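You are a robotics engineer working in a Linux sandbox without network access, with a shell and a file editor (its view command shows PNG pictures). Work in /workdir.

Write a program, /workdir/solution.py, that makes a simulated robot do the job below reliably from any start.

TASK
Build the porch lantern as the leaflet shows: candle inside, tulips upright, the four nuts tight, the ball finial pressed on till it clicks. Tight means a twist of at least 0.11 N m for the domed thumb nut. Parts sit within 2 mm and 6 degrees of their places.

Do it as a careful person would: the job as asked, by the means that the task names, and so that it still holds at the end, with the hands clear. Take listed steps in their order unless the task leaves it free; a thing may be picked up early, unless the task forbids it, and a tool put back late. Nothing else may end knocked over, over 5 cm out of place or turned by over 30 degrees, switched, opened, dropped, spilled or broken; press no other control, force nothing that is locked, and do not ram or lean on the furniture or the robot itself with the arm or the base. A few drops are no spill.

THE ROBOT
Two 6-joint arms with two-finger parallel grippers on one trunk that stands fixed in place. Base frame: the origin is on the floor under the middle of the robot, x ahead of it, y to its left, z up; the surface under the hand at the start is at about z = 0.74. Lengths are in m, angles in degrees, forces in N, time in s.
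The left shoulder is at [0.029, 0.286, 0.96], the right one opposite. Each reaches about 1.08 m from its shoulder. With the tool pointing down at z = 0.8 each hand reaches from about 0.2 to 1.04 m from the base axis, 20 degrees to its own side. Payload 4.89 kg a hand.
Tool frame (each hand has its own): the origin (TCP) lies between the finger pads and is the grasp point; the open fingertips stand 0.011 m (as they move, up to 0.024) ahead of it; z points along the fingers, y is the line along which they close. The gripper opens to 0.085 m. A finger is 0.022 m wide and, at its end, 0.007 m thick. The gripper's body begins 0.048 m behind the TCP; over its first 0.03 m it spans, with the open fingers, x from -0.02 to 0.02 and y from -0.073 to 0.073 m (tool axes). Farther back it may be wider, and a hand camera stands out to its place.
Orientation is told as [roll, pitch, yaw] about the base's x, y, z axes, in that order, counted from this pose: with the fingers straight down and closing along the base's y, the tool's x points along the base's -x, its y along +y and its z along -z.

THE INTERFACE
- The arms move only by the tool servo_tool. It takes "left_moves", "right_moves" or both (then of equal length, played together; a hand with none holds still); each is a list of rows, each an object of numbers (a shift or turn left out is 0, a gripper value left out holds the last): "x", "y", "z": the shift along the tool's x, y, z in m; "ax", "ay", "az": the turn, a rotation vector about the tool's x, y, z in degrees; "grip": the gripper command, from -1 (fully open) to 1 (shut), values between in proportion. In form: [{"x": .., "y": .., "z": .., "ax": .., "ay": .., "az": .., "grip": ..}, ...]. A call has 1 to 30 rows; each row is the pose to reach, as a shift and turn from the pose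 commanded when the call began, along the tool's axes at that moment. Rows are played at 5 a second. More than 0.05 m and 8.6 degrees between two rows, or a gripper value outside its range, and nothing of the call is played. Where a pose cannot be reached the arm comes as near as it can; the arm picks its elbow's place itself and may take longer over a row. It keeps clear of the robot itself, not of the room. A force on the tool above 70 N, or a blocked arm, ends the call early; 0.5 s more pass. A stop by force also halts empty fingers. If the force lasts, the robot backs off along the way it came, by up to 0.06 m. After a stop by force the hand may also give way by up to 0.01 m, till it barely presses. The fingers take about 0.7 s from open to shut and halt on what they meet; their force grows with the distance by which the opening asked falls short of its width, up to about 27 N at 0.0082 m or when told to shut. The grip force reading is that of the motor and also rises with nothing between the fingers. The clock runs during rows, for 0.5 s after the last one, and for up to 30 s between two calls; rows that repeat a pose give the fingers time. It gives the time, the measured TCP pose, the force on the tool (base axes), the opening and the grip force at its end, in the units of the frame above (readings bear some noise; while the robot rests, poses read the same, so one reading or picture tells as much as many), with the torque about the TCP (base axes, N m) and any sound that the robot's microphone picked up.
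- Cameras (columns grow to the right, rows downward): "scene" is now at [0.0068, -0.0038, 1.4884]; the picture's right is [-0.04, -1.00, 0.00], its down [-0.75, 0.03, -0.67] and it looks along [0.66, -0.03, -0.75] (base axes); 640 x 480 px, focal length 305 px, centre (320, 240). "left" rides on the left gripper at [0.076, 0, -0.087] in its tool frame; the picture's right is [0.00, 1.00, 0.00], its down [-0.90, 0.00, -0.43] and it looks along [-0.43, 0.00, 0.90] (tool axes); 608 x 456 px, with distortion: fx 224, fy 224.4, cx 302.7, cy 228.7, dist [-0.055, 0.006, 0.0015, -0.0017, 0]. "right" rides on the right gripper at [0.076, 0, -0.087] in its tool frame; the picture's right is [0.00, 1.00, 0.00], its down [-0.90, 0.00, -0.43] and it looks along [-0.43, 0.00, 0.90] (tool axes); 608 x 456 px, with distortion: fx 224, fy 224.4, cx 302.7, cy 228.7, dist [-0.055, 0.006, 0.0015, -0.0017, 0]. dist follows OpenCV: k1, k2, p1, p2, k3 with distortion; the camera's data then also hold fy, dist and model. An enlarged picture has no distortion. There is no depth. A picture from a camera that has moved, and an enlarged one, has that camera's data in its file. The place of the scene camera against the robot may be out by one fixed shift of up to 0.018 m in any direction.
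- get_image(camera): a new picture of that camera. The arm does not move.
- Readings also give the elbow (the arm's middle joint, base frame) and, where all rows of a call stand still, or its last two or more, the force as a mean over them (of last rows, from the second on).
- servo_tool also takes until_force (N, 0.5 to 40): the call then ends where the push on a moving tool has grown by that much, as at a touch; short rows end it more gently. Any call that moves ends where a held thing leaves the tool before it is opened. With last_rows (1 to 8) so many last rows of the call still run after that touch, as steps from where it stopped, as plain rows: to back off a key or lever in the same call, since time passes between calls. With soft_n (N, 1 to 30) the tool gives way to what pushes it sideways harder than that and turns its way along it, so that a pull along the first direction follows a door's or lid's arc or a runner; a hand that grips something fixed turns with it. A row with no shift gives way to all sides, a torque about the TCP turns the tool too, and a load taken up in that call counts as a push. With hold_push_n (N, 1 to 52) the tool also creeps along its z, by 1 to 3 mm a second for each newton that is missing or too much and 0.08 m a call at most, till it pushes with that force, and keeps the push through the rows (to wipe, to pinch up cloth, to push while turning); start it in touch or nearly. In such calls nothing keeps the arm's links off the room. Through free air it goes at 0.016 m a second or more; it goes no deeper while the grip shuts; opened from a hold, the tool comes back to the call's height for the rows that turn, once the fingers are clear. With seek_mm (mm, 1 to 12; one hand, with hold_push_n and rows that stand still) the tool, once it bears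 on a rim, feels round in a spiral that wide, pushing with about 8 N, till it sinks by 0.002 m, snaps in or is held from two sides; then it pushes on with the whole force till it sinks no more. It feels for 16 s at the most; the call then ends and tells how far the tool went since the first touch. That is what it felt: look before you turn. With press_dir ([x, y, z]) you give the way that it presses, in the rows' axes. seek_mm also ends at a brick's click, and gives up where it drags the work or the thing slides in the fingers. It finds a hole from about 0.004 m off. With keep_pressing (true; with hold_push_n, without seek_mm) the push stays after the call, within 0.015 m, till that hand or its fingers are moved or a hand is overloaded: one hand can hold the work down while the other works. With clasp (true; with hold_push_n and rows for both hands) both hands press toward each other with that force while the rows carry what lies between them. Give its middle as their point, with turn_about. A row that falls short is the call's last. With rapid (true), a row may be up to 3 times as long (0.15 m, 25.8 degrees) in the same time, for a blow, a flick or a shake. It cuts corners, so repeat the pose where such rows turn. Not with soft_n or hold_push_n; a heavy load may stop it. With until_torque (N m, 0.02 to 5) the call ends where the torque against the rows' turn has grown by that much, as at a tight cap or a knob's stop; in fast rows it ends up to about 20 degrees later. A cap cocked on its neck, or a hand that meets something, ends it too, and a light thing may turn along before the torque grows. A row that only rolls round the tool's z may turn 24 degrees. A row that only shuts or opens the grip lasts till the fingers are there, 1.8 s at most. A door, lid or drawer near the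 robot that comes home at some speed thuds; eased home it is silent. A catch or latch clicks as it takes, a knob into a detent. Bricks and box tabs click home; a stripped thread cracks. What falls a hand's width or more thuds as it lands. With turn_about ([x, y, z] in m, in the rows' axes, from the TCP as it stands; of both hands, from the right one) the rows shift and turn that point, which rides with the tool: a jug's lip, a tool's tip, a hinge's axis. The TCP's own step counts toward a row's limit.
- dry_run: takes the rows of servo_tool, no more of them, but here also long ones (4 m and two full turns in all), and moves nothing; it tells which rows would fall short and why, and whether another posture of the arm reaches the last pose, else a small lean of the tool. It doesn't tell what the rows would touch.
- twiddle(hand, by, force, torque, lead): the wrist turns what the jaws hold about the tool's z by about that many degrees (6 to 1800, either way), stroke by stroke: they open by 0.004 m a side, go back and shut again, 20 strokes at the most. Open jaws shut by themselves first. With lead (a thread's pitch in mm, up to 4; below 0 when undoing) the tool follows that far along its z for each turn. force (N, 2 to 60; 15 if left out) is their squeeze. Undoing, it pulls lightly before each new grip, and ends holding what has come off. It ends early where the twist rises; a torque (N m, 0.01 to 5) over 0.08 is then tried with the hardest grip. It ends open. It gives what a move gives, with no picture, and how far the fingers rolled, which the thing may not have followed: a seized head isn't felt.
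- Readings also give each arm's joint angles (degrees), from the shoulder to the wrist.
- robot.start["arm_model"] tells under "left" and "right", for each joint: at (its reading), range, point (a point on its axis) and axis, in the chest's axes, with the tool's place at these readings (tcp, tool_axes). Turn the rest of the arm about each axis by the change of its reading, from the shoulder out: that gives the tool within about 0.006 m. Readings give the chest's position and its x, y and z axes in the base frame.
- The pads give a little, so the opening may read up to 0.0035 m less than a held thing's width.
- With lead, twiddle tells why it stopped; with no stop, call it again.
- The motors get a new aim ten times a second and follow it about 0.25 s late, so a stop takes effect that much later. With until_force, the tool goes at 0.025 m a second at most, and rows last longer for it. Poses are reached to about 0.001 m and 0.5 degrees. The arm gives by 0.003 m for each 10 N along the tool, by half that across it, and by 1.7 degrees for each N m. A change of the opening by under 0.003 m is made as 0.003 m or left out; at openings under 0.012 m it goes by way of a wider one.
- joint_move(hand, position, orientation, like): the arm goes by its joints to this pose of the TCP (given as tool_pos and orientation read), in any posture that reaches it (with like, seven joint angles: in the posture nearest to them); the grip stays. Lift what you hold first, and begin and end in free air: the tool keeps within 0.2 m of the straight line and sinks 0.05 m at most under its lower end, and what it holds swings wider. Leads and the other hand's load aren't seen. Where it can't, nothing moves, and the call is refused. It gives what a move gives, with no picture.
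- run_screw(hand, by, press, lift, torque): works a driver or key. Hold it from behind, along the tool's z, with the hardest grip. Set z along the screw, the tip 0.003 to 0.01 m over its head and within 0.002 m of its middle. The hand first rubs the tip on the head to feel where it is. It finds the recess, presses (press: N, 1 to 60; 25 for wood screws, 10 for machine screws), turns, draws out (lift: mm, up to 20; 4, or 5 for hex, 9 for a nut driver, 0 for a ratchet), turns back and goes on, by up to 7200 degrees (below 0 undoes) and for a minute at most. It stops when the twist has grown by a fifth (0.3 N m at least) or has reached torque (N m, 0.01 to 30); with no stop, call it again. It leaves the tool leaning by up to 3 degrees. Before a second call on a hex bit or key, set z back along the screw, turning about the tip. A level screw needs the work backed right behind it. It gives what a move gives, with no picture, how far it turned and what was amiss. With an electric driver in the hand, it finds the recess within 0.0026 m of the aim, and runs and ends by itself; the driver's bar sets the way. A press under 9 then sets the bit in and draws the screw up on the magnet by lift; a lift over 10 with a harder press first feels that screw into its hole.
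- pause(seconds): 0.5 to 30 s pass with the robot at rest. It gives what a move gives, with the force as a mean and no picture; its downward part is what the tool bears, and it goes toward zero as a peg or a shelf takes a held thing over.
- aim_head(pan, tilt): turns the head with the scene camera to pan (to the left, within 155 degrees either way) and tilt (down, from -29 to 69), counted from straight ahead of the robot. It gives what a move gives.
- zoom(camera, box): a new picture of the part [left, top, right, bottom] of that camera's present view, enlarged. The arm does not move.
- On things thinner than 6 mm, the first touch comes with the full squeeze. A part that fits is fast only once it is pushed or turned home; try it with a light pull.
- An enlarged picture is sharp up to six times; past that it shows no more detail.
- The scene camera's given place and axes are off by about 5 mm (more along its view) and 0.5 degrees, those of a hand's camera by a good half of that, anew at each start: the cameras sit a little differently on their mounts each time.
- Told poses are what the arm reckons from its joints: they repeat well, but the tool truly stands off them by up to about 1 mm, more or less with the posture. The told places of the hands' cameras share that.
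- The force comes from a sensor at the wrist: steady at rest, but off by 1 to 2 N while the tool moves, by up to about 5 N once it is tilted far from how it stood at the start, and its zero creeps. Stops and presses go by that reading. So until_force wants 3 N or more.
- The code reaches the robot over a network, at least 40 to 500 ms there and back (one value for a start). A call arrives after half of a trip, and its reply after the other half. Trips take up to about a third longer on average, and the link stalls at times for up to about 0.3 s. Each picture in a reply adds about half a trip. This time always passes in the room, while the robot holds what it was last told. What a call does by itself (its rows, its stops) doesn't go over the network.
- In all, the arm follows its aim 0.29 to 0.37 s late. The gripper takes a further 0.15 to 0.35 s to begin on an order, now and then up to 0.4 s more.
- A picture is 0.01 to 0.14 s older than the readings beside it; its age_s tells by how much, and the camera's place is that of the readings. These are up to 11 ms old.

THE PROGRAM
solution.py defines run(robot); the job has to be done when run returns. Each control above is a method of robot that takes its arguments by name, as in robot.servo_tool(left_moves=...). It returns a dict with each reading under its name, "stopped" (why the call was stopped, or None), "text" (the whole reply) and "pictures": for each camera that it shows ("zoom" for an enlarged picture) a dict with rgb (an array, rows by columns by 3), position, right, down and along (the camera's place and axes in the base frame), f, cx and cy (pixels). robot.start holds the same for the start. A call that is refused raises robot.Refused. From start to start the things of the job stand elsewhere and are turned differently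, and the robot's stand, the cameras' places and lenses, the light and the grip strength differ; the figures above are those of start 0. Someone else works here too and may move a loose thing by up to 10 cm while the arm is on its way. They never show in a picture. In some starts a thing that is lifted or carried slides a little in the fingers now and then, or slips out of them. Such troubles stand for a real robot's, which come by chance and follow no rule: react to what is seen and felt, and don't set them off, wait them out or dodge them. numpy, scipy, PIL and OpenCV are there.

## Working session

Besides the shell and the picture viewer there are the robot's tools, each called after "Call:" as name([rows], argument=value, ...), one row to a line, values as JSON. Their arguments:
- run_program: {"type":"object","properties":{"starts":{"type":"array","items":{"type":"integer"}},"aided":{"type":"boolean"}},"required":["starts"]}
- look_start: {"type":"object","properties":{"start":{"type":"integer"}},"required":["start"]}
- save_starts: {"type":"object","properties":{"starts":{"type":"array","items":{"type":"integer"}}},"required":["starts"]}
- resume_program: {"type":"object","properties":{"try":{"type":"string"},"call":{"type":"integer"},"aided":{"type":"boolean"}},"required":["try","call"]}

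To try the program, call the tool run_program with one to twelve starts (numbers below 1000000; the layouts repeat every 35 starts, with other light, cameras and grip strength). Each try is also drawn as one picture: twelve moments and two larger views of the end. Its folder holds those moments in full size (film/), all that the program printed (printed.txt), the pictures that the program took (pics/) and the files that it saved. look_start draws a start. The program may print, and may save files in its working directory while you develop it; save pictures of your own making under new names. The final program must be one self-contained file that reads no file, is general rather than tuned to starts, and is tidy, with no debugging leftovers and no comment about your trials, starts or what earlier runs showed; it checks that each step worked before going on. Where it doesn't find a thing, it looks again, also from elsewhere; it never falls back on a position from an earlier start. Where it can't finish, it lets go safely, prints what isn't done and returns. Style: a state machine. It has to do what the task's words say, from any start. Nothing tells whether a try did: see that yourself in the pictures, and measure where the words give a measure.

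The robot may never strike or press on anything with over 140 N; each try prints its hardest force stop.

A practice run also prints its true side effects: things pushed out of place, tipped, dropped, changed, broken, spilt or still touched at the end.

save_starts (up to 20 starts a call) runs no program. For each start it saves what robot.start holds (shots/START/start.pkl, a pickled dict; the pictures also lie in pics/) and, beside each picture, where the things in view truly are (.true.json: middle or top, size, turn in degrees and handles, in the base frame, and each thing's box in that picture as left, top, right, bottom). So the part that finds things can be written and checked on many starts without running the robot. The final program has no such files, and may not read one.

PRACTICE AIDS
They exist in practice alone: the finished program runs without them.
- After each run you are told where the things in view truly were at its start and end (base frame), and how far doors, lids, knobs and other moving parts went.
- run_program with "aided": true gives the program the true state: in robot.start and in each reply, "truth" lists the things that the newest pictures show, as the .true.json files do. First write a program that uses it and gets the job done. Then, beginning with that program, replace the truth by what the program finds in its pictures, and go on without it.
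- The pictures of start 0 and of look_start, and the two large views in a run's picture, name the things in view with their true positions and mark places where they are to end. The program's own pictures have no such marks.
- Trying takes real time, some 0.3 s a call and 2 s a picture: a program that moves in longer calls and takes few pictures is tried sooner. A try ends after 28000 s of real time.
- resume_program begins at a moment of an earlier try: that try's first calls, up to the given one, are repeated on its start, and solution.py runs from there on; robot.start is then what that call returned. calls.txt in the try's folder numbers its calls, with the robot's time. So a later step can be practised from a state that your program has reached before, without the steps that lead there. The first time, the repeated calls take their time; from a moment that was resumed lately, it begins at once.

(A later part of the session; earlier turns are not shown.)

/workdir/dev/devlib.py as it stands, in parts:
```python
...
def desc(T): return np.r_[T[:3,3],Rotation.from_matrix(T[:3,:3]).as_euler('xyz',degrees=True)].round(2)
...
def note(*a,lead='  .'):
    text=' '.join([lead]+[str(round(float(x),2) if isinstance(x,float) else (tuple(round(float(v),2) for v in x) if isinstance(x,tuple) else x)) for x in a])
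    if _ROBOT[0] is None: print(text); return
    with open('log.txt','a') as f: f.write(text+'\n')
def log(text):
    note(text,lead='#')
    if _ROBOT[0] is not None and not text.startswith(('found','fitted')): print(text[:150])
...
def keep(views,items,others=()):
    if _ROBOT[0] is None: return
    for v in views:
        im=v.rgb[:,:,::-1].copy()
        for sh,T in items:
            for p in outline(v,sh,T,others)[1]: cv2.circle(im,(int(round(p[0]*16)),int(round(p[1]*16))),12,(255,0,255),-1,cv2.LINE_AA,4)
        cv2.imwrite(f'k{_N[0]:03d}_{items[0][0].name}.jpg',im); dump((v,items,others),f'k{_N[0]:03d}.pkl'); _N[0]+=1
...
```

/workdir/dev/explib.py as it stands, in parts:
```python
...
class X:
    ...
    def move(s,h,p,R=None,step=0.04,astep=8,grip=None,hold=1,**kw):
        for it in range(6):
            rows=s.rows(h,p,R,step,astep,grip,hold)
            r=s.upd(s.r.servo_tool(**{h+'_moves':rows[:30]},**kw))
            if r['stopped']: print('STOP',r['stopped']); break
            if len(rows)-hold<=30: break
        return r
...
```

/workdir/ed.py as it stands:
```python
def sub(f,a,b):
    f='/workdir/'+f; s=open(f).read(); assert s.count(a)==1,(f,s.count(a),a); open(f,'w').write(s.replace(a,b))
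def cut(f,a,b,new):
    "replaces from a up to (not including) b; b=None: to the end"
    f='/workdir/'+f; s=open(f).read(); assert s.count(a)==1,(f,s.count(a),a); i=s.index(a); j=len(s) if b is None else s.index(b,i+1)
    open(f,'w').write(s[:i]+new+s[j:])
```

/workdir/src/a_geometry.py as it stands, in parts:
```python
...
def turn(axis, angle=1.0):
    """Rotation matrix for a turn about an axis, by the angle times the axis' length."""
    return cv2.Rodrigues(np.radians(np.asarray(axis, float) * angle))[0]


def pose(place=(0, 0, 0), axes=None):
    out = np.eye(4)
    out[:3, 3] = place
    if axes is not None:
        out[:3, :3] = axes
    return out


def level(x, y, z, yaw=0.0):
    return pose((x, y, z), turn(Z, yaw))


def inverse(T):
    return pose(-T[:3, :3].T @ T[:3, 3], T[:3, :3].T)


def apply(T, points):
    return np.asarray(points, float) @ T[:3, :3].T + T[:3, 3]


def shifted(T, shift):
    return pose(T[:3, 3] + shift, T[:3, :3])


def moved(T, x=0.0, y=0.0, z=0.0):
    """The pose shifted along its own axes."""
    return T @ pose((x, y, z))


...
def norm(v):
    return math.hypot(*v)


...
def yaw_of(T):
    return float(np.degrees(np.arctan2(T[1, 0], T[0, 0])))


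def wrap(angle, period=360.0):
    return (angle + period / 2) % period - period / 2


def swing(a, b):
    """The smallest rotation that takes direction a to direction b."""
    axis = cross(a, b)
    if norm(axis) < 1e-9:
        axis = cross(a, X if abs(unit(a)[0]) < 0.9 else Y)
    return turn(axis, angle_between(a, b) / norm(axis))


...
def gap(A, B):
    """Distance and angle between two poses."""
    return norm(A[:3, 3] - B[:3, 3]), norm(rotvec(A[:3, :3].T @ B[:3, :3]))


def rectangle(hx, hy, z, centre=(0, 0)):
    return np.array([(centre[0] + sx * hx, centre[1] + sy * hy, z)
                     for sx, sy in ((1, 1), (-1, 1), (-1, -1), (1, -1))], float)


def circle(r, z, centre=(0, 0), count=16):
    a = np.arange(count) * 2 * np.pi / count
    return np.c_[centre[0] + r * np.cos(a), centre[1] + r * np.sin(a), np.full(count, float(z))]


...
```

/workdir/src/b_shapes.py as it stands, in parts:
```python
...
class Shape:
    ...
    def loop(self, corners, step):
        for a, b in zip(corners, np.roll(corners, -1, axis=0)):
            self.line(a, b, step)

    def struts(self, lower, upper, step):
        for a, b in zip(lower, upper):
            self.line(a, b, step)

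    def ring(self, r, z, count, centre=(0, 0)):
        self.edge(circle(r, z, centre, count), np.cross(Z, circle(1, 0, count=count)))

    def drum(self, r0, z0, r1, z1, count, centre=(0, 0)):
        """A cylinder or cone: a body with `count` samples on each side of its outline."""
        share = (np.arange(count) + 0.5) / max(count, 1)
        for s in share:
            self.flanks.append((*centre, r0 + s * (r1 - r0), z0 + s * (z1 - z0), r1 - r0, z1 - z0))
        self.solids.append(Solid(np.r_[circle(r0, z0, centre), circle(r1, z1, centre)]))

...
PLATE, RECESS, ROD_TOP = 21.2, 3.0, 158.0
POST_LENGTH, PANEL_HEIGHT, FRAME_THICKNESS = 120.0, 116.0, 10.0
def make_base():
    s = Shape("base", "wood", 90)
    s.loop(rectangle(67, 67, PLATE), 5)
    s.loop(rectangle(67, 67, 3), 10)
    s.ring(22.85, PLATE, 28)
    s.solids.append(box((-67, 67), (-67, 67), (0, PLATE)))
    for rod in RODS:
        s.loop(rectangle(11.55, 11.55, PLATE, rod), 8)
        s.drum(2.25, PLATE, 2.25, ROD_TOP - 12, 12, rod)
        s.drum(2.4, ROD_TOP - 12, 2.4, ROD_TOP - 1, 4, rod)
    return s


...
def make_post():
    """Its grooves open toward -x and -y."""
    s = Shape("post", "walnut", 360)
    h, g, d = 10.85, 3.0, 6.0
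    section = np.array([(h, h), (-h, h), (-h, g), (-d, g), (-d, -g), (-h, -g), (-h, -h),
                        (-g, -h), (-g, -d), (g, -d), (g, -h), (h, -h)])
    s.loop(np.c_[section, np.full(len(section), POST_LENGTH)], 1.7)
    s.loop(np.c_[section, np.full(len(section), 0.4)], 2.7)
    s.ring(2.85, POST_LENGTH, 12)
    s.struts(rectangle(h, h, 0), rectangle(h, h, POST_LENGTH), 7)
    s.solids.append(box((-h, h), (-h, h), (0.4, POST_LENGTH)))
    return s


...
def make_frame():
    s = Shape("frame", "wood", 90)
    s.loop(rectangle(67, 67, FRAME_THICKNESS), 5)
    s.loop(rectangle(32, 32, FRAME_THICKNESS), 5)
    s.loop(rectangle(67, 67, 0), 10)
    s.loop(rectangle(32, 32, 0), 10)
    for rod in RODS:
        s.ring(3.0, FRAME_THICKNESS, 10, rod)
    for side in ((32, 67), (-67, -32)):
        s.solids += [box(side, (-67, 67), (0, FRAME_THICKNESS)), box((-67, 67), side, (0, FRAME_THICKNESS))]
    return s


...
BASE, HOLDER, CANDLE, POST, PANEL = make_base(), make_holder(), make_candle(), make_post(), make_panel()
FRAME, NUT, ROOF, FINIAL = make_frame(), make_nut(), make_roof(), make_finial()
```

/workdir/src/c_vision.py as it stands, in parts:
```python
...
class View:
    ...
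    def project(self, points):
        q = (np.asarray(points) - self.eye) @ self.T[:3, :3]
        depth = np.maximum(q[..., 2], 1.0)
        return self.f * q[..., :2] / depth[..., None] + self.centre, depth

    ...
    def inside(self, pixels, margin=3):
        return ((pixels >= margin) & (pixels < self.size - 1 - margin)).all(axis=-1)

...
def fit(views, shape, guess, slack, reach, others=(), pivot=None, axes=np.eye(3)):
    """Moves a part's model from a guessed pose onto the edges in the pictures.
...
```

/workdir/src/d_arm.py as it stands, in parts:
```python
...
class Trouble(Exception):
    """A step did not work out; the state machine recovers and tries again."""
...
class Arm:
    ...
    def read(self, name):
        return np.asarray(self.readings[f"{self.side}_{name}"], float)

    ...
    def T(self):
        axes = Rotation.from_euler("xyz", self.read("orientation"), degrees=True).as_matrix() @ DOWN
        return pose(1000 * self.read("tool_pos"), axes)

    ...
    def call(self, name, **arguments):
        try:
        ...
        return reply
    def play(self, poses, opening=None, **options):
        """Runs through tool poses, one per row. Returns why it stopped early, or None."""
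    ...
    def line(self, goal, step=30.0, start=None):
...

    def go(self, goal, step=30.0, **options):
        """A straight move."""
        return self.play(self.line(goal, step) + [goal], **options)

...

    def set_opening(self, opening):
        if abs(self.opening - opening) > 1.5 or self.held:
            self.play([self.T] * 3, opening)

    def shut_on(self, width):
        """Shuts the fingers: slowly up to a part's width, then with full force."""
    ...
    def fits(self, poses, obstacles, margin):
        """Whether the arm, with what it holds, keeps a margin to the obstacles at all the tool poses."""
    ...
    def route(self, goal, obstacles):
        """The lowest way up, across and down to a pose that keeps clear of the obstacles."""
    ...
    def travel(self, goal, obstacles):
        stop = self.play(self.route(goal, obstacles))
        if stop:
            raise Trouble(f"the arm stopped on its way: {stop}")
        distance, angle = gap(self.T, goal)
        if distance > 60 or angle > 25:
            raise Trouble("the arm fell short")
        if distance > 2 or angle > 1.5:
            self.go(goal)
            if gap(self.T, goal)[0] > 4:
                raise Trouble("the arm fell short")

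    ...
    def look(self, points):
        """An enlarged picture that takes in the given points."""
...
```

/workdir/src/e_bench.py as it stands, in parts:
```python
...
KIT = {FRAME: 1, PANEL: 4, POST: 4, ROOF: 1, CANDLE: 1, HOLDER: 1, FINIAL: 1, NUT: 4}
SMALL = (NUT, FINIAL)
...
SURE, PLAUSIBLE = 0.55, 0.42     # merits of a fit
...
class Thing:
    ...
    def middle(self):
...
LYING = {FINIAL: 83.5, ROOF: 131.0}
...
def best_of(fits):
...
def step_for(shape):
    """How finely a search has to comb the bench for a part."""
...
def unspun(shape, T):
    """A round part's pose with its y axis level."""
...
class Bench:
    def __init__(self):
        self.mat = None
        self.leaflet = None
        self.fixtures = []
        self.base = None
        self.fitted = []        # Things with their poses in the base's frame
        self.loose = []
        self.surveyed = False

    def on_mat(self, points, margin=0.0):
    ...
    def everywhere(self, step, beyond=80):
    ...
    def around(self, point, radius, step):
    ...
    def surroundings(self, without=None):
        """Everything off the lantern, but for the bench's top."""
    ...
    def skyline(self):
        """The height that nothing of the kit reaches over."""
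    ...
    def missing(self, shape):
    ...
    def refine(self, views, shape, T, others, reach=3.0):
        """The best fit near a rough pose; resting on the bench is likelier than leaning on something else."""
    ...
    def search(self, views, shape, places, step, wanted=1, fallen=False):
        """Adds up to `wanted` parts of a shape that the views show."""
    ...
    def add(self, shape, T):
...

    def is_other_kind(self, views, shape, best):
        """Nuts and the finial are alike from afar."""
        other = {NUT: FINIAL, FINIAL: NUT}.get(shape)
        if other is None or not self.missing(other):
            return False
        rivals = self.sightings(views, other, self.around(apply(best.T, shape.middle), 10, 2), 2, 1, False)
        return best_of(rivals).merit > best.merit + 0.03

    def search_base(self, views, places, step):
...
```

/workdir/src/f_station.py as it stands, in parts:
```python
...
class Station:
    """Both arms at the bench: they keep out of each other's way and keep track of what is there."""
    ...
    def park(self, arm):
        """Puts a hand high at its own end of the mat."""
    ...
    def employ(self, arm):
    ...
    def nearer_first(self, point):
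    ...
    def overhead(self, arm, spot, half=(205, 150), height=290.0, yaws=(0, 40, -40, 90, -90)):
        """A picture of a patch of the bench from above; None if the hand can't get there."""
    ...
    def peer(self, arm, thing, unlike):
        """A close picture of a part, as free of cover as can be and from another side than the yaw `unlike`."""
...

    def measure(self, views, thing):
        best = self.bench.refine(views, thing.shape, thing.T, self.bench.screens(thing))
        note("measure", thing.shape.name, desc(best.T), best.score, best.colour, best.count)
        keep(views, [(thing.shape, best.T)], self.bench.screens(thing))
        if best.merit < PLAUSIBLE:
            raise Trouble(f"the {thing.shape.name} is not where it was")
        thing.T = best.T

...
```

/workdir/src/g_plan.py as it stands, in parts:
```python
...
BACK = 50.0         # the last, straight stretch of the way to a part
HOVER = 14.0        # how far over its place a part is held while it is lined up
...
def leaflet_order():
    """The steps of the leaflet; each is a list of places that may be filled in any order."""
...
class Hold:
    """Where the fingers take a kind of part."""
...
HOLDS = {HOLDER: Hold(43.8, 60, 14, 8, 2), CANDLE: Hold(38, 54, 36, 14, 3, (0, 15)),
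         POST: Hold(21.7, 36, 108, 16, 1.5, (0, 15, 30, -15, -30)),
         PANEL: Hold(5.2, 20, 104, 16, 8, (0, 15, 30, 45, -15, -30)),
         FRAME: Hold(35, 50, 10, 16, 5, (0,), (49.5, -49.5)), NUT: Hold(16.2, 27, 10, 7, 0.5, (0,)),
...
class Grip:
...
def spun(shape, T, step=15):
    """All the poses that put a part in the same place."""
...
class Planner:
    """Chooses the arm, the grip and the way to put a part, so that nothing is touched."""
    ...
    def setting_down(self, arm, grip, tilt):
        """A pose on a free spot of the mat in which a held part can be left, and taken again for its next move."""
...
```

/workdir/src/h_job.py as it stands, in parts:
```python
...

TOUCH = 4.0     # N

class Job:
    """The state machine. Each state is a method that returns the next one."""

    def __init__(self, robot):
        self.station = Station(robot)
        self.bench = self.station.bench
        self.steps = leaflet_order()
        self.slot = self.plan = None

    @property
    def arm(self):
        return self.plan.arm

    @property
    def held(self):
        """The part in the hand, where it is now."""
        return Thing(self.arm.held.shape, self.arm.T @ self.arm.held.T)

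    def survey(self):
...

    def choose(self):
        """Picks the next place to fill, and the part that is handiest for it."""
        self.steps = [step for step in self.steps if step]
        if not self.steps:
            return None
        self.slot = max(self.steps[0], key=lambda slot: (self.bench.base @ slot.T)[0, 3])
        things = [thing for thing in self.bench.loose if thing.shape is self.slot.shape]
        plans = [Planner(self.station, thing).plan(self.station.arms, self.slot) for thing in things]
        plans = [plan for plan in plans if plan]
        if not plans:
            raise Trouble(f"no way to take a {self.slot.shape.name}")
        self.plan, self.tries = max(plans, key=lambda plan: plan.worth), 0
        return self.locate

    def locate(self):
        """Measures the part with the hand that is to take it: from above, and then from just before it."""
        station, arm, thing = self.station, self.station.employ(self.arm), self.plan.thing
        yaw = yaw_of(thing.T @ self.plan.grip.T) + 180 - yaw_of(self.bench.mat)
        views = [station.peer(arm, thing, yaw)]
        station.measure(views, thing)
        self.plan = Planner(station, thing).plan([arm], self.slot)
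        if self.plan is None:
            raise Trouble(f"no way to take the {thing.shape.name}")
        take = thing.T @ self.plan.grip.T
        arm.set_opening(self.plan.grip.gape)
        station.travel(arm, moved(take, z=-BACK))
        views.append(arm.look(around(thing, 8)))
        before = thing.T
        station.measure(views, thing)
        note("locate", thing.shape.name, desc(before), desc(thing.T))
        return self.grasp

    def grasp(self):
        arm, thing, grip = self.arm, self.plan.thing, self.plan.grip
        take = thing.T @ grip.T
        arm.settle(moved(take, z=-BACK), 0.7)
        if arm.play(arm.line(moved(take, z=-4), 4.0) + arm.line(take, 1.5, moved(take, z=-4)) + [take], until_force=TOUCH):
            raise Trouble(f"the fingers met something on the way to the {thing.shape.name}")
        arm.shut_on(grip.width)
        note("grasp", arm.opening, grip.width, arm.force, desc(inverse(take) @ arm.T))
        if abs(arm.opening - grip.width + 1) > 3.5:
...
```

View /workdir/tmp/m.png

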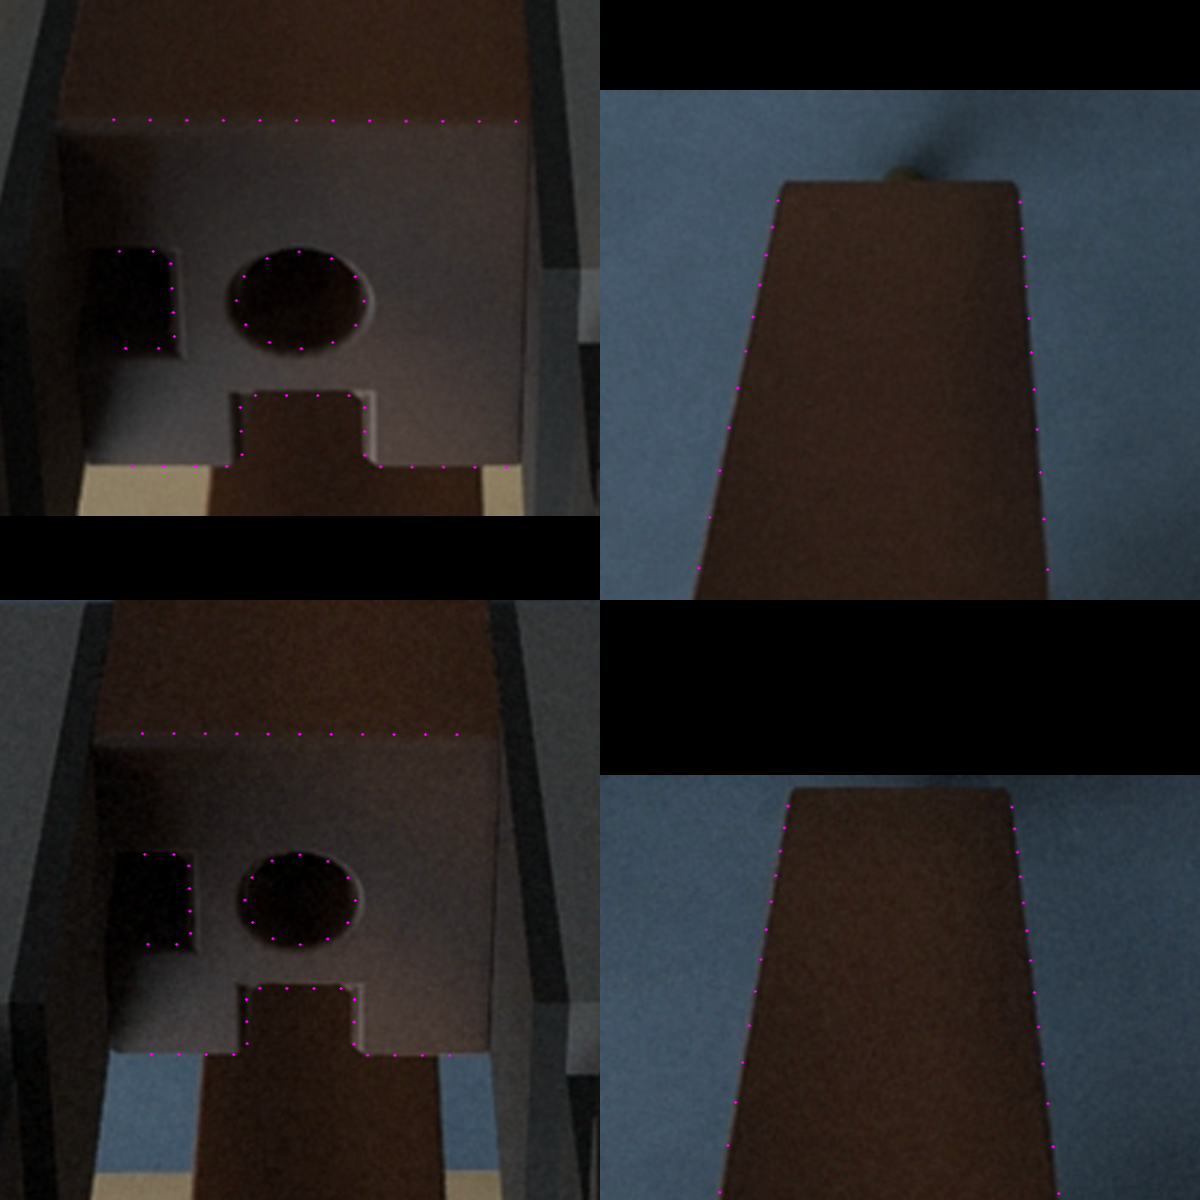

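```bash
cd /workdir
python3 - <<'P'
from ed import *
f='src/b_shapes.py'
cut(f,'    h, g, d = 10.85, 3.0, 6.0','    s.struts(rectangle(h, h, 0)','''    h, g, d = 10.85, 3.1, 5.8
    for k, z, step in ((10.6, POST_LENGTH, 1.7), (h, 0.4, 2.7)):
        section = np.array([(k, k), (-k, k), (-k, g), (-d, g), (-d, -g), (-k, -g), (-k, -k),
                            (-g, -k), (-g, -d), (g, -d), (g, -k), (k, -k)])
        s.loop(np.c_[section, np.full(len(section), z)], step)
    s.ring(3.1, POST_LENGTH, 12)
''')
sub(f,"s.loop(rectangle(67, 67, PLATE), 5)","s.loop(rectangle(66.85, 66.85, PLATE), 5)")
sub(f,"s.loop(rectangle(67, 67, FRAME_THICKNESS), 5)","s.loop(rectangle(66.85, 66.85, FRAME_THICKNESS), 5)")
sub(f,"s.ring(3.0, FRAME_THICKNESS, 10, rod)","s.ring(3.2, FRAME_THICKNESS, 10, rod)")
sub(f,"s.drum(2.25, PLATE, 2.25, ROD_TOP - 12, 12, rod)\n        s.drum(2.4, ROD_TOP - 12, 2.4, ROD_TOP - 1, 4, rod)","s.drum(2.4, PLATE, 2.4, ROD_TOP - 1, 16, rod)")
f='src/g_plan.py'
sub(f,"Hold(21.7, 36, 108, 16,","Hold(22.2, 36, 104, 20,")
sub(f,"Hold(5.2, 20, 104, 16,","Hold(5.2, 20, 100, 20,")

f='src/d_arm.py'
cut(f,'    def go(self, goal','    def set_opening','''    def follow(self, poses):
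        stop = self.play(poses)
        if stop:
            raise Trouble(f"the {self.side} arm {stop}")

    def go(self, goal, step=30.0):
        """A straight move."""
        self.follow(self.line(goal, step) + [goal])

    def settle(self, goal, tolerance):
        """Comes down on a pose again and again, until the readings agree with it sideways."""
        for _ in range(5):
            self.follow(self.line(shifted(goal, 3 * Z), 12.0) + [goal] * 2)
            if norm((self.T - goal)[:2, 3]) < tolerance:
                return

''')
sub(f,'''        stop = self.play(self.route(goal, obstacles))
        if stop:
            raise Trouble(f"the arm stopped on its way: {stop}")
''','''        self.follow(self.route(goal, obstacles))
''')

f='src/e_bench.py'
sub(f,"        self.loose = []\n","        self.loose = []\n        self.lost = []          # Things that are no longer where they were last seen\n")
sub(f,'''    def is_other_kind(''','''    def lose(self, thing):
        if thing in self.loose:
            self.loose.remove(thing)
        self.lost.append(thing)

    def verify(self, views):
        """Finds the lantern anew, and gives up the places of loose parts that the views don't bear out."""
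        for thing in list(self.loose):
            best = fit(views, thing.shape, thing.T, (3, 3, 0.5, 1, 1, 5), 4.0, self.screens(thing))
            note("verify", thing.shape.name, thing.middle, best.score, best.colour, best.count)
            if best.count >= 25 and best.merit < PLAUSIBLE:
                log(f"the {thing.shape.name} is gone from {thing.middle.round()}")
                self.lose(thing)
            elif best.count >= 25 and gap(best.T, thing.T)[0] > 2:
                thing.T = best.T
        if any(view.inside(view.project(apply(self.base, (0, 0, PLATE)))[0], 60) for view in views):
            best = self.fit_lantern(views, 6.0)
            found = best.T if best.score > 0.5 else self.search_base(views, self.around(self.base[:3, 3], 130, 6), 6)
            if found is not None:
                self.place_base(found)

    def fit_lantern(self, views, reach, cover=()):
        screens = [(solids, T, 0.5) for solids, T in self.surroundings()] + list(cover)
        lantern = self.lantern()
        best = fit(views, lantern, self.base, (reach, reach, 0.1, 0.02, 0.02, reach), reach, screens)
        note("lantern", desc(inverse(self.base) @ best.T), best.score, best.colour, best.count)
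        keep(views, [(lantern, best.T)], screens)
        return best

    def place_base(self, T, point=np.zeros(3)):
        """Takes over a fit of the lantern, made level without shifting the given point of it sideways."""
        base = level(0, 0, self.mat[2, 3], yaw_of(self.base) + wrap(yaw_of(T) - yaw_of(self.base), 90))
        point = apply(base, point)
        self.base = shifted(base, (T[:3, 3] + swing(Z, T[:3, 2]) @ (point - base[:3, 3]) - point) * (1, 1, 0))

    def is_other_kind(''')

f='src/f_station.py'
cut(f,'    def measure(self, views, thing):',None,'''    def overviews(self, spot, half, yaws):
        """Pictures of a patch of the bench with the hand turned different ways, by whichever arm gets there."""
        for arm in self.nearer_first(spot):
            spread = [np.array(self.bench.mat[:3, :3] @ turn(Z, yaw) @ X) * 40 for yaw in yaws]
            views = [self.overhead(self.employ(arm), spot + aside, (half, half), yaws=(yaw, yaw + 40, yaw - 40))
                     for yaw, aside in zip(yaws, spread)]
            if any(views):
                return [view for view in views if view]
        return []

    def measure(self, views, thing):
        """Finds a loose part's exact pose; the last view counts most, as the part may have moved since the others."""
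        screens = self.bench.screens(thing)
        best = self.bench.refine(views[-1:], thing.shape, thing.T, screens)
        if len(views) > 1 and best.merit > PLAUSIBLE:
            both = self.bench.refine(views, thing.shape, thing.T, screens)
            best = both if both.merit > best.merit - 0.15 else best
        note("measure", thing.shape.name, desc(best.T), best.score, best.colour, best.count)
        keep(views[-1:], [(thing.shape, best.T)], screens)
        if best.merit < PLAUSIBLE:
            self.bench.lose(thing)
            raise Trouble(f"the {thing.shape.name} is not where it was")
        thing.T = best.T

    def measure_held(self, arm, view=None):
        """Finds how the part sits between the fingers; it may have slid down in them."""
        shape, screens = arm.held.shape, self.bench.screens()
        view = view or arm.look(around(Thing(shape, arm.T @ arm.held.T), 14))
        expected, pivot, axes = view.tool @ arm.held.T, inverse(arm.held.T)[:3, 3], view.tool[:3, :3]
        firm = fit([view], shape, expected, (0.5, 0.6, 0.4, 0.4, 0.8, 0.6), 2.0, screens, pivot, axes)
        slid = best_of(fit([view], shape, shifted(expected, -drop * Z), (1.2, 0.6, 3, 0.6, 4, 0.6), 3.0, screens, pivot, axes)
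                       for drop in range(-2, 24, 4))
        best = slid if slid.merit > firm.merit + 0.06 else firm
        note("held", "SLID" if best is slid else "", desc(inverse(view.tool) @ best.T @ inverse(arm.held.T)), best.score, best.colour, best.count, firm.merit, slid.merit)
        keep([view], [(shape, best.T)], screens)
        if best.merit < 0.3:
            raise Trouble(f"the {shape.name} is not in the hand as it was")
        arm.held.T = inverse(view.tool) @ best.T

    def measure_both(self, arm, mouth):
        """Finds the held part and the lantern from the same standpoint; `mouth` is where they are to meet."""
        bench, held = self.bench, Thing(arm.held.shape, arm.T @ arm.held.T)
        views = [arm.look(np.r_[around(held, 12), apply(bench.base, mouth) + circle(20, 0)]),
                 arm.look(around(Thing(bench.lantern(), bench.base), 10))]
        self.measure_held(arm, views[0])
        best = bench.fit_lantern(views, 4.0, [(held.shape.solids, arm.T @ arm.held.T, 1.0)])
        if best.score < 0.45:
            raise Trouble("the lantern is not where it was")
        bench.place_base(best.T, mouth)

    def measure_fitted(self, arm, slot):
        """How far a part that was let go sits off its place, in mm and degrees."""
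        bench = self.bench
        view = arm.look(around(Thing(bench.lantern(), bench.base), 10))
        best = bench.fit_lantern([view], 5.0)
        if best.score > 0.45:
            bench.place_base(best.T)
        others = [(BASE.solids, bench.base, 0.0)] + [(t.shape.solids, bench.base @ t.T, 0.0) for t in bench.fitted[:-1]]
        seat = bench.base @ slot.T
        best = fit([view], slot.shape, seat, (1, 1, 2, 2, 2, 2), 3.0, others)
        note("fitted", slot.shape.name, desc(inverse(seat) @ best.T), best.score, best.colour, best.count)
        keep([view], [(slot.shape, best.T)], others)
''')

f='src/h_job.py'
cut(f,'TOUCH = 4.0','    @property\n    def arm','''TOUCH, FIRM = 4.0, 10.0     # N
SETBACKS = 8                # that are put up with for one place of the lantern
FEELERS = np.array([(0, 0), (0, 0), (1, 0), (-1, 0), (0, 1), (0, -1), (1.8, 0), (-1.8, 0)])    # along the tool's x and y


class Job:
    """The state machine. Each state is a method that returns the next one, or None at the end."""

    def __init__(self, robot):
        self.station = Station(robot)
        self.bench = self.station.bench
        self.steps = leaflet_order()
        self.slot = self.plan = None
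        self.setbacks = 0       # troubles since a part was last fitted
        self.misses = 0         # times that the held part has missed its place
        self.hunts = 0          # searches since a part was last lost or fitted

    def advance(self, state):
        try:
            return state()
        except Trouble as trouble:
            log(f"{state.__name__}: {trouble}")
            self.setbacks += 1
            return None if state == self.give_up else self.give_up if self.setbacks > SETBACKS else self.recover

''')
cut(f,'    def choose(self):',None,'''    def choose(self):
        """Picks the next place to fill, and the part that is handiest for it."""
        self.steps = [step for step in self.steps if step]
        if not self.steps:
            return self.finish
        self.slot = max(self.steps[0], key=lambda slot: (self.bench.base @ slot.T)[0, 3])
        things = [thing for thing in self.bench.loose if thing.shape is self.slot.shape]
        if self.bench.lost or not things:
            return self.hunt
        plans = [Planner(self.station, thing).plan(self.station.arms, self.slot) for thing in things]
        if not any(plans):
            raise Trouble(f"no way to take a {self.slot.shape.name}")
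        self.plan, self.misses = max(filter(None, plans), key=lambda plan: plan.worth), 0
        return self.locate

    def hunt(self):
        """Looks for missing parts: round where they were last seen, and then all over the bench."""
        station, bench = self.station, self.bench
        if bench.lost:
            spot = bench.lost.pop().middle * (1, 1, 0) + bench.mat[2, 3] * Z
            views = station.overviews(spot, 190, (0, 110 * np.sign(spot[1] - bench.base[1, 3])))
            places = lambda shape: bench.around(spot, 150, step_for(shape))
        else:
            self.hunts += 1
            if self.hunts > 3:
                return self.give_up
            yaw = (0, 100, -100)[self.hunts - 1]
            views = [view for x, y in itertools.product((-90, 90), (-330, -110, 110, 330))
                     for view in station.overviews(apply(bench.mat, (x, y, 0)), 170, (yaw,))]
            places = lambda shape: bench.everywhere(step_for(shape), 120)
        bench.verify(views)
        for fallen, shape in itertools.product((False, True), KIT):
            if views and bench.missing(shape) and not (fallen and shape in SMALL):
                bench.search(views, shape, places(shape), step_for(shape), bench.missing(shape), fallen)
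        bench.lost = [thing for thing in bench.lost if bench.missing(thing.shape)]
        return self.choose

    def locate(self):
        """Measures the part with the hand that is to take it: from above, and then from just before it."""
        station, arm, thing = self.station, self.station.employ(self.arm), self.plan.thing
        yaw = yaw_of(thing.T @ self.plan.grip.T) + 180 - yaw_of(self.bench.mat)
        views = [station.peer(arm, thing, yaw)]
        station.measure(views, thing)
        plan = Planner(station, thing).plan([arm], self.slot)
        if plan is None:
            raise Trouble(f"no way to take the {thing.shape.name}")
        self.plan, take = plan, thing.T @ plan.grip.T
        note("plan", "fit" if plan.slot else "stage", desc(plan.grip.T), desc(take), plan.worth)
        arm.set_opening(plan.grip.gape)
        station.travel(arm, moved(take, z=-BACK))
        views.append(arm.look(around(thing, 10)))
        planned = thing.T
        station.measure(views, thing)
        if not thing.shape.spin:
            thing.T = pose(thing.T[:3, 3], swing(planned[:3, 2], thing.T[:3, 2]) @ planned[:3, :3])
        distance, angle = gap(take, thing.T @ plan.grip.T)
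        if distance > 5 or angle > 12:
            raise Trouble(f"the {thing.shape.name} has shifted")
        return self.grasp

    def grasp(self):
        arm, thing, grip = self.arm, self.plan.thing, self.plan.grip
        take = thing.T @ grip.T
        arm.settle(moved(take, z=-BACK), 0.8)
        if arm.play(arm.line(moved(take, z=-4), 4.5) + arm.line(take, 1.5, moved(take, z=-4)) + [take], until_force=TOUCH):
            note("met", desc(inverse(take) @ arm.T))
            if gap(arm.T, take)[0] > 2.5:
                raise Trouble(f"the fingers met something on the way to the {thing.shape.name}")
        arm.shut_on(grip.width)
        note("grasp", arm.opening, grip.width, arm.force, desc(inverse(take) @ arm.T))
        if not self.gripping():
            raise Trouble(f"the fingers missed the {thing.shape.name}")
        self.bench.loose.remove(thing)
        arm.held = Thing(thing.shape, inverse(arm.T) @ thing.T)
        arm.go(shifted(arm.T, 30 * Z), 10)
        self.station.measure_held(arm)
        return self.carry if self.plan.slot else self.set_down

    def gripping(self):
        return -3.5 < self.arm.opening - self.plan.grip.width < 2.5

    def planner(self):
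        """A planner for the part in the hand, and the grip that it now has."""
        return Planner(self.station, self.held), Grip(inverse(self.arm.held.T), self.plan.grip.width, self.plan.grip.gape)

    def carry(self):
        (planner, grip), slot = self.planner(), self.slot
        puts = planner.puts(self.arm, grip, spun(slot.shape, self.bench.base @ slot.T))
        if not puts:
            raise Trouble(f"no way to put the {slot.shape.name}")
        self.plan.goal = inverse(self.bench.base) @ puts[0][1]
        self.station.travel(self.arm, self.over_seat(slot.entry + HOVER))
        return self.align

    def over_seat(self, height):
        """The tool pose that has the held part at a height over its seat."""
        feeler = self.arm.T[:3, :2] @ FEELERS[self.misses % len(FEELERS)] * (1, 1, 0)
        return shifted(self.bench.base @ self.plan.goal, height * Z + feeler) @ inverse(self.arm.held.T)

    def height(self):
        return float(self.held.T[2, 3] - (self.bench.base @ self.slot.T)[2, 3])

    def align(self):
        """Looks at the part and its place together, until the part hangs right over it."""
        arm, slot = self.arm, self.slot
        for _ in range(4):
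            self.station.measure_both(arm, slot.T[:3, 3] + slot.entry * Z)
            goal = self.over_seat(slot.entry + 5)
            aside, angle = norm((self.held.T - goal @ arm.held.T)[:2, 3]), gap(arm.T, goal)[1]
            note("align", aside, angle)
            if self.height() < slot.entry + 3:
                arm.go(shifted(arm.T, (slot.entry + 6 - self.height()) * Z))
            arm.settle(goal, 0.4)
            if aside < 2.5 and angle < 1.5:
                return self.insert
        raise Trouble(f"the {slot.shape.name} could not be lined up")

    def lower(self, force, *stretches):
        """Lowers the held part through (height over its seat, step) till it meets a force; tells whether it did."""
        poses, start = [], self.arm.T
        for height, step in stretches:
            if self.over_seat(height)[2, 3] < start[2, 3]:
                poses += self.arm.line(self.over_seat(height), step, start)
                start = poses[-1]
        stop = self.arm.play(poses + [start], until_force=force)
        note("lower", bool(stop), round(self.height(), 2), self.arm.force, self.arm.read("torque"))
        if not self.gripping():
            raise Trouble(f"the {self.slot.shape.name} has slipped from the fingers")
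        return bool(stop)

    def insert(self):
        """Feels the part into its place; if it lands on a rim, it goes up again to be lined up anew."""
        arm, slot = self.arm, self.slot
        engaged = slot.entry - 12
        if engaged > 6:
            if not self.lower(TOUCH, (engaged, 1.6)) or self.height() < engaged + 6:
                for _ in range(3):
                    if self.height() > 1.5:
                        self.lower(FIRM, (5, 5.0), (-4, 1.5))
        else:
            self.lower(TOUCH, (-4, 1.2))
        if slot.shape is NUT:
            return self.tighten
        if slot.shape is FINIAL:
            return self.press
        if self.height() < 1.5:
            return self.release
        self.misses += 1
        if self.misses % len(FEELERS) == 0:
            raise Trouble(f"the {slot.shape.name} sticks {self.height():.1f} mm over its seat")
        arm.go(shifted(arm.T, (slot.entry + 8 - self.height()) * Z), 8)
        return self.align

    def tighten(self):
        arm = self.arm
        for _ in range(5):
            reply = arm.call("twiddle", hand=arm.side, by=1800, force=15, torque=0.16, lead=0.8)
            note("twiddle", self.height(), reply["stopped"], {k: v for k, v in reply.items() if k not in ("text", "truth") and not k.startswith(("left", "right", "chest"))}, reply["text"][:300])
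            if reply["stopped"]:
                break
        return self.release

    def press(self):
        self.lower(35, (-8, 0.6))
        return self.release

    def let_go(self):
        arm = self.arm
        arm.set_opening(self.plan.grip.gape)
        arm.held = None
        arm.go(shifted(arm.T, 50 * Z), 12)

    def release(self):
        self.let_go()
        self.bench.fitted.append(Thing(self.slot.shape, self.slot.T))
        self.station.measure_fitted(self.arm, self.slot)
        self.steps[0].remove(self.slot)
        self.setbacks = self.hunts = 0
        log(f"fitted a {self.slot.shape.name}")
        return self.choose

    def set_down(self):
        """Leaves the held part on a free spot of the mat, to be taken anew."""
        arm, goal = self.arm, self.plan.goal
        above = lambda height: shifted(goal, height * Z) @ inverse(arm.held.T)
        self.station.travel(arm, above(25))
        self.station.measure_held(arm)
        arm.go(above(6), 8)
        stop = arm.play(arm.line(above(-3), 0.8), until_force=3.0)
        note("down", stop, self.held.bottom - self.bench.mat[2, 3], arm.force)
        self.bench.add(arm.held.shape, unspun(arm.held.shape, goal))
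        self.let_go()
        return self.choose

    def recover(self):
        """Brings the working hand up and clear, and looks at what has become of things."""
        station, bench = self.station, self.bench
        if not bench.surveyed:
            return self.survey
        if self.plan is None:
            return self.choose
        arm, spot = self.arm, self.plan.thing.middle
        if arm.held and self.gripping():
            return self.retry
        if arm.held:
            spot = self.held.middle
            bench.lose(self.held)
            arm.held = None
        if arm.T[2, 3] < bench.skyline() + 40:
            arm.set_opening(max(arm.opening, self.plan.grip.gape))
            arm.play(arm.line(shifted(arm.T, (bench.skyline() + 45 - arm.T[2, 3]) * Z), 12))
        self.plan = None
        if not bench.lost:
            bench.verify(station.overviews(spot * (1, 1, 0) + bench.mat[2, 3] * Z, 190, (0,)))
        return self.choose

    def retry(self):
        """Goes on with a part that is still in the hand, or else sets it down."""
        arm, bench = self.arm, self.bench
        arm.go(shifted(arm.T, max(bench.skyline() + 30 - self.held.bottom, 5) * Z), 8)
        if self.plan.slot and self.setbacks % 2:
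            view = arm.look(apply(bench.base, rectangle(200, 200, 0)))
            view.blockers.append((arm.held.shape.solids, self.held.T, 2.0))
            bench.verify([view])
            return self.carry
        planner, grip = self.planner()
        put = planner.setting_down(arm, grip, 0.0) or planner.setting_down(arm, grip, LYING.get(arm.held.shape, 90.0))
        if put is None:
            raise Trouble(f"no room to set the {arm.held.shape.name} down")
        self.plan.goal, self.plan.slot = put[1], None
        return self.set_down

    def finish(self):
        for arm in self.station.arms:
            self.station.park(arm)
        log("the lantern is built")

    def give_up(self):
        log("not done: " + ", ".join(slot.shape.name for step in self.steps for slot in step))
''')
P
./build.sh dev/devlib.py dev/e7.py
```

```text
(no output)
```

Call:
run_program(starts=[22,4,13], aided=true)

```text
start 22: the program ran to its end; ended at 1225 s after 431 calls; force stops 0; side effects: fl board is still touched; picture: runs/016_start22/film.png
truly, at the start (base frame, m): lantern base middle [0.554, -0.05, 0.828], turned 180.0 degrees; candle holder middle [0.497, -0.33, 0.758], turned 162.0 degrees; battery candle middle [0.42, 0.026, 0.776], turned 110.0 degrees; grooved corner post middle [0.595, 0.08, 0.809], turned -90.0 degrees; tulip panel middle [0.57, -0.2, 0.807], turned -90.0 degrees; grooved corner post middle [0.675, 0.08, 0.809], turned -90.0 degrees; tulip panel middle [0.615, -0.2, 0.807], turned -90.0 degrees; grooved corner post middle [0.595, 0.14, 0.809], turned 0.0 degrees; tulip panel middle [0.66, -0.2, 0.807], turned -90.0 degrees; grooved corner post middle [0.675, 0.14, 0.809], turned 0.0 degrees; tulip panel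 middle [0.705, -0.2, 0.807], turned -90.0 degrees; lantern top frame middle [0.67, 0.255, 0.766], turned -90.0 degrees; lantern roof middle [0.758, -0.362, 0.779], turned -41.0 degrees; domed thumb nut middle [0.538, -0.245, 0.756], turned -53.0 degrees; domed thumb nut middle [0.669, 0.018, 0.756], turned 45.0 degrees; domed thumb nut middle [0.548, 0.136, 0.756], turned 80.0 degrees
truly, at the end (base frame, m): lantern base middle [0.554, -0.051, 0.828], turned -180.0 degrees; candle holder middle [0.554, -0.051, 0.776], turned 180.0 degrees; battery candle middle [0.554, -0.05, 0.801], turned 126.0 degrees; grooved corner post middle [0.604, 0.0, 0.827], turned 179.0 degrees; tulip panel middle [0.604, -0.051, 0.828], turned -90.0 degrees; grooved corner post middle [0.504, -0.001, 0.827], turned -90.0 degrees; tulip panel middle [0.554, 0.0, 0.828], turned -180.0 degrees; grooved corner post middle [0.605, -0.101, 0.827], turned 90.0 degrees; tulip panel middle [0.555, -0.1, 0.828], turned -180.0 degrees; grooved corner post middle [0.504, -0.101, 0.827], turned 1.0 degrees; tulip panel middle [0.504, -0.05, 0.828], turned -90.0 degrees; lantern top frame middle [0.554, -0.051, 0.892], turned -90.0 degrees; lantern roof middle [0.759, -0.362, 0.779], turned -40.0 degrees; domed thumb nut middle [0.538, -0.245, 0.756], turned -53.0 degrees; domed thumb nut middle [0.669, 0.018, 0.756], turned 45.0 degrees; domed thumb nut middle [0.607, 0.116, 0.756], turned 80.0 degrees
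align: the lantern is not where it was
carry: the right arm stopped in row 4 (right hand): the held thing left the tool; the commanded pose is now the measured one
locate: the nut is not where it was
grasp: the fingers met something on the way to the nut
grasp: the fingers met something on the way to the nut
grasp: the fingers met something on the way to the nut
grasp: the fingers met something on the way to the nut
grasp: the fingers met something on the way to the nut
grasp: the fingers met something on the way to the nut
grasp: the fingers met something on the way to the nut
grasp: the fingers met something on the way to the nut
grasp: the fingers met something on the way to the nut
not done: nut, nut, nut, roof, finial

start 4: the program ran to its end; ended at 955 s after 386 calls; force stops 0; side effects: none; picture: runs/016_start4/film.png
truly, at the start (base frame, m): lantern base middle [0.552, -0.043, 0.828], turned 80.0 degrees; candle holder middle [0.658, -0.382, 0.755], turned 162.0 degrees; battery candle middle [0.382, -0.283, 0.78], turned -175.0 degrees; grooved corner post middle [0.488, 0.095, 0.809], turned -90.0 degrees; tulip panel middle [0.464, -0.185, 0.807], turned -90.0 degrees; grooved corner post middle [0.568, 0.096, 0.809], turned -90.0 degrees; tulip panel middle [0.509, -0.185, 0.807], turned -90.0 degrees; grooved corner post middle [0.488, 0.155, 0.809], turned 0.0 degrees; tulip panel middle [0.554, -0.184, 0.807], turned -90.0 degrees; grooved corner post middle [0.568, 0.156, 0.809], turned 0.0 degrees; tulip panel middle [0.599, -0.184, 0.807], turned -90.0 degrees; lantern top frame middle [0.563, 0.271, 0.766], turned -90.0 degrees; lantern roof middle [0.566, -0.347, 0.78], turned 19.0 degrees; domed thumb nut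 middle [0.388, 0.288, 0.756], turned -82.0 degrees; domed thumb nut middle [0.383, 0.047, 0.756], turned -127.0 degrees; domed thumb nut middle [0.614, 0.062, 0.756], turned 90.0 degrees
truly, at the end (base frame, m): lantern base middle [0.552, -0.043, 0.828], turned 80.0 degrees; candle holder middle [0.552, -0.044, 0.776], turned 172.0 degrees; battery candle middle [0.551, -0.044, 0.801], turned -170.0 degrees; grooved corner post middle [0.61, -0.002, 0.827], turned 170.0 degrees; tulip panel middle [0.601, -0.051, 0.828], turned -100.0 degrees; grooved corner post middle [0.51, 0.014, 0.827], turned -100.0 degrees; tulip panel middle [0.559, 0.007, 0.828], turned 171.0 degrees; grooved corner post middle [0.593, -0.1, 0.827], turned 80.0 degrees; tulip panel middle [0.543, -0.092, 0.828], turned 170.0 degrees; grooved corner post middle [0.494, -0.084, 0.827], turned -9.0 degrees; tulip panel middle [0.502, -0.035, 0.828], turned -99.0 degrees; lantern top frame middle [0.551, -0.043, 0.892], turned -99.0 degrees; lantern roof middle [0.566, -0.347, 0.78], turned 19.0 degrees; domed thumb nut middle [0.388, 0.288, 0.756], turned -82.0 degrees; domed thumb nut middle [0.383, 0.047, 0.756], turned -127.0 degrees; domed thumb nut middle [0.614, 0.062, 0.756], turned 90.0 degrees
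locate: no way to take the nut
locate: the arm fell short
locate: the arm fell short
locate: the arm fell short
locate: the arm fell short
locate: the arm fell short
locate: the arm fell short
locate: the arm fell short
locate: the arm fell short
not done: nut, nut, nut, nut, roof, finial

start 13: the program ran to its end; ended at 479 s after 167 calls; force stops 0; side effects: none; picture: runs/016_start13/film.png
truly, at the start (base frame, m): lantern base middle [0.421, -0.051, 0.828], turned -114.0 degrees; candle holder middle [0.402, -0.434, 0.757], turned 3.0 degrees; battery candle middle [0.278, -0.267, 0.78], turned -5.0 degrees; grooved corner post middle [0.396, 0.07, 0.809], turned -91.0 degrees; tulip panel middle [0.367, -0.209, 0.807], turned -91.0 degrees; grooved corner post middle [0.476, 0.069, 0.809], turned -91.0 degrees; tulip panel middle [0.412, -0.21, 0.807], turned -91.0 degrees; grooved corner post middle [0.396, 0.13, 0.809], turned -1.0 degrees; tulip panel middle [0.457, -0.211, 0.807], turned -91.0 degrees; grooved corner post middle [0.476, 0.129, 0.809], turned -1.0 degrees; tulip panel middle [0.502, -0.211, 0.807], turned -91.0 degrees; lantern top frame middle [0.473, 0.244, 0.766], turned -91.0 degrees; lantern roof middle [0.533, -0.423, 0.78], turned 33.0 degrees; domed thumb nut middle [0.282, 0.038, 0.756], turned 73.0 degrees; domed thumb nut middle [0.246, 0.203, 0.756], turned 24.0 degrees; domed thumb nut middle [0.344, 0.185, 0.756], turned 60.0 degrees
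truly, at the end (base frame, m): lantern base middle [0.421, -0.051, 0.828], turned -114.0 degrees; candle holder middle [0.421, -0.051, 0.776], turned 86.0 degrees; battery candle middle [0.278, -0.267, 0.78], turned -5.0 degrees; grooved corner post middle [0.396, 0.07, 0.809], turned -91.0 degrees; tulip panel middle [0.367, -0.209, 0.807], turned -91.0 degrees; grooved corner post middle [0.476, 0.069, 0.809], turned -91.0 degrees; tulip panel middle [0.412, -0.21, 0.807], turned -91.0 degrees; grooved corner post middle [0.396, 0.13, 0.809], turned -1.0 degrees; tulip panel middle [0.457, -0.211, 0.807], turned -91.0 degrees; grooved corner post middle [0.476, 0.129, 0.809], turned -1.0 degrees; tulip panel middle [0.502, -0.211, 0.807], turned -91.0 degrees; lantern top frame middle [0.473, 0.244, 0.766], turned -91.0 degrees; lantern roof middle [0.533, -0.423, 0.78], turned 33.0 degrees; domed thumb nut middle [0.282, 0.038, 0.756], turned 73.0 degrees; domed thumb nut middle [0.246, 0.203, 0.756], turned 24.0 degrees; domed thumb nut middle [0.344, 0.185, 0.756], turned 60.0 degrees
locate: the holder is not where it was
grasp: the right arm stopped in row 4 (right hand): the held thing left the tool; the commanded pose is now the measured one
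locate: the arm fell short
locate: the arm fell short
locate: the arm fell short
locate: the arm fell short
locate: the arm fell short
locate: the arm fell short
locate: the arm fell short
locate: the arm fell short
locate: the arm fell short
not done: candle, post, post, post, post, panel, panel, panel, panel, frame, nut, nut, nut, nut, roof, finial
```

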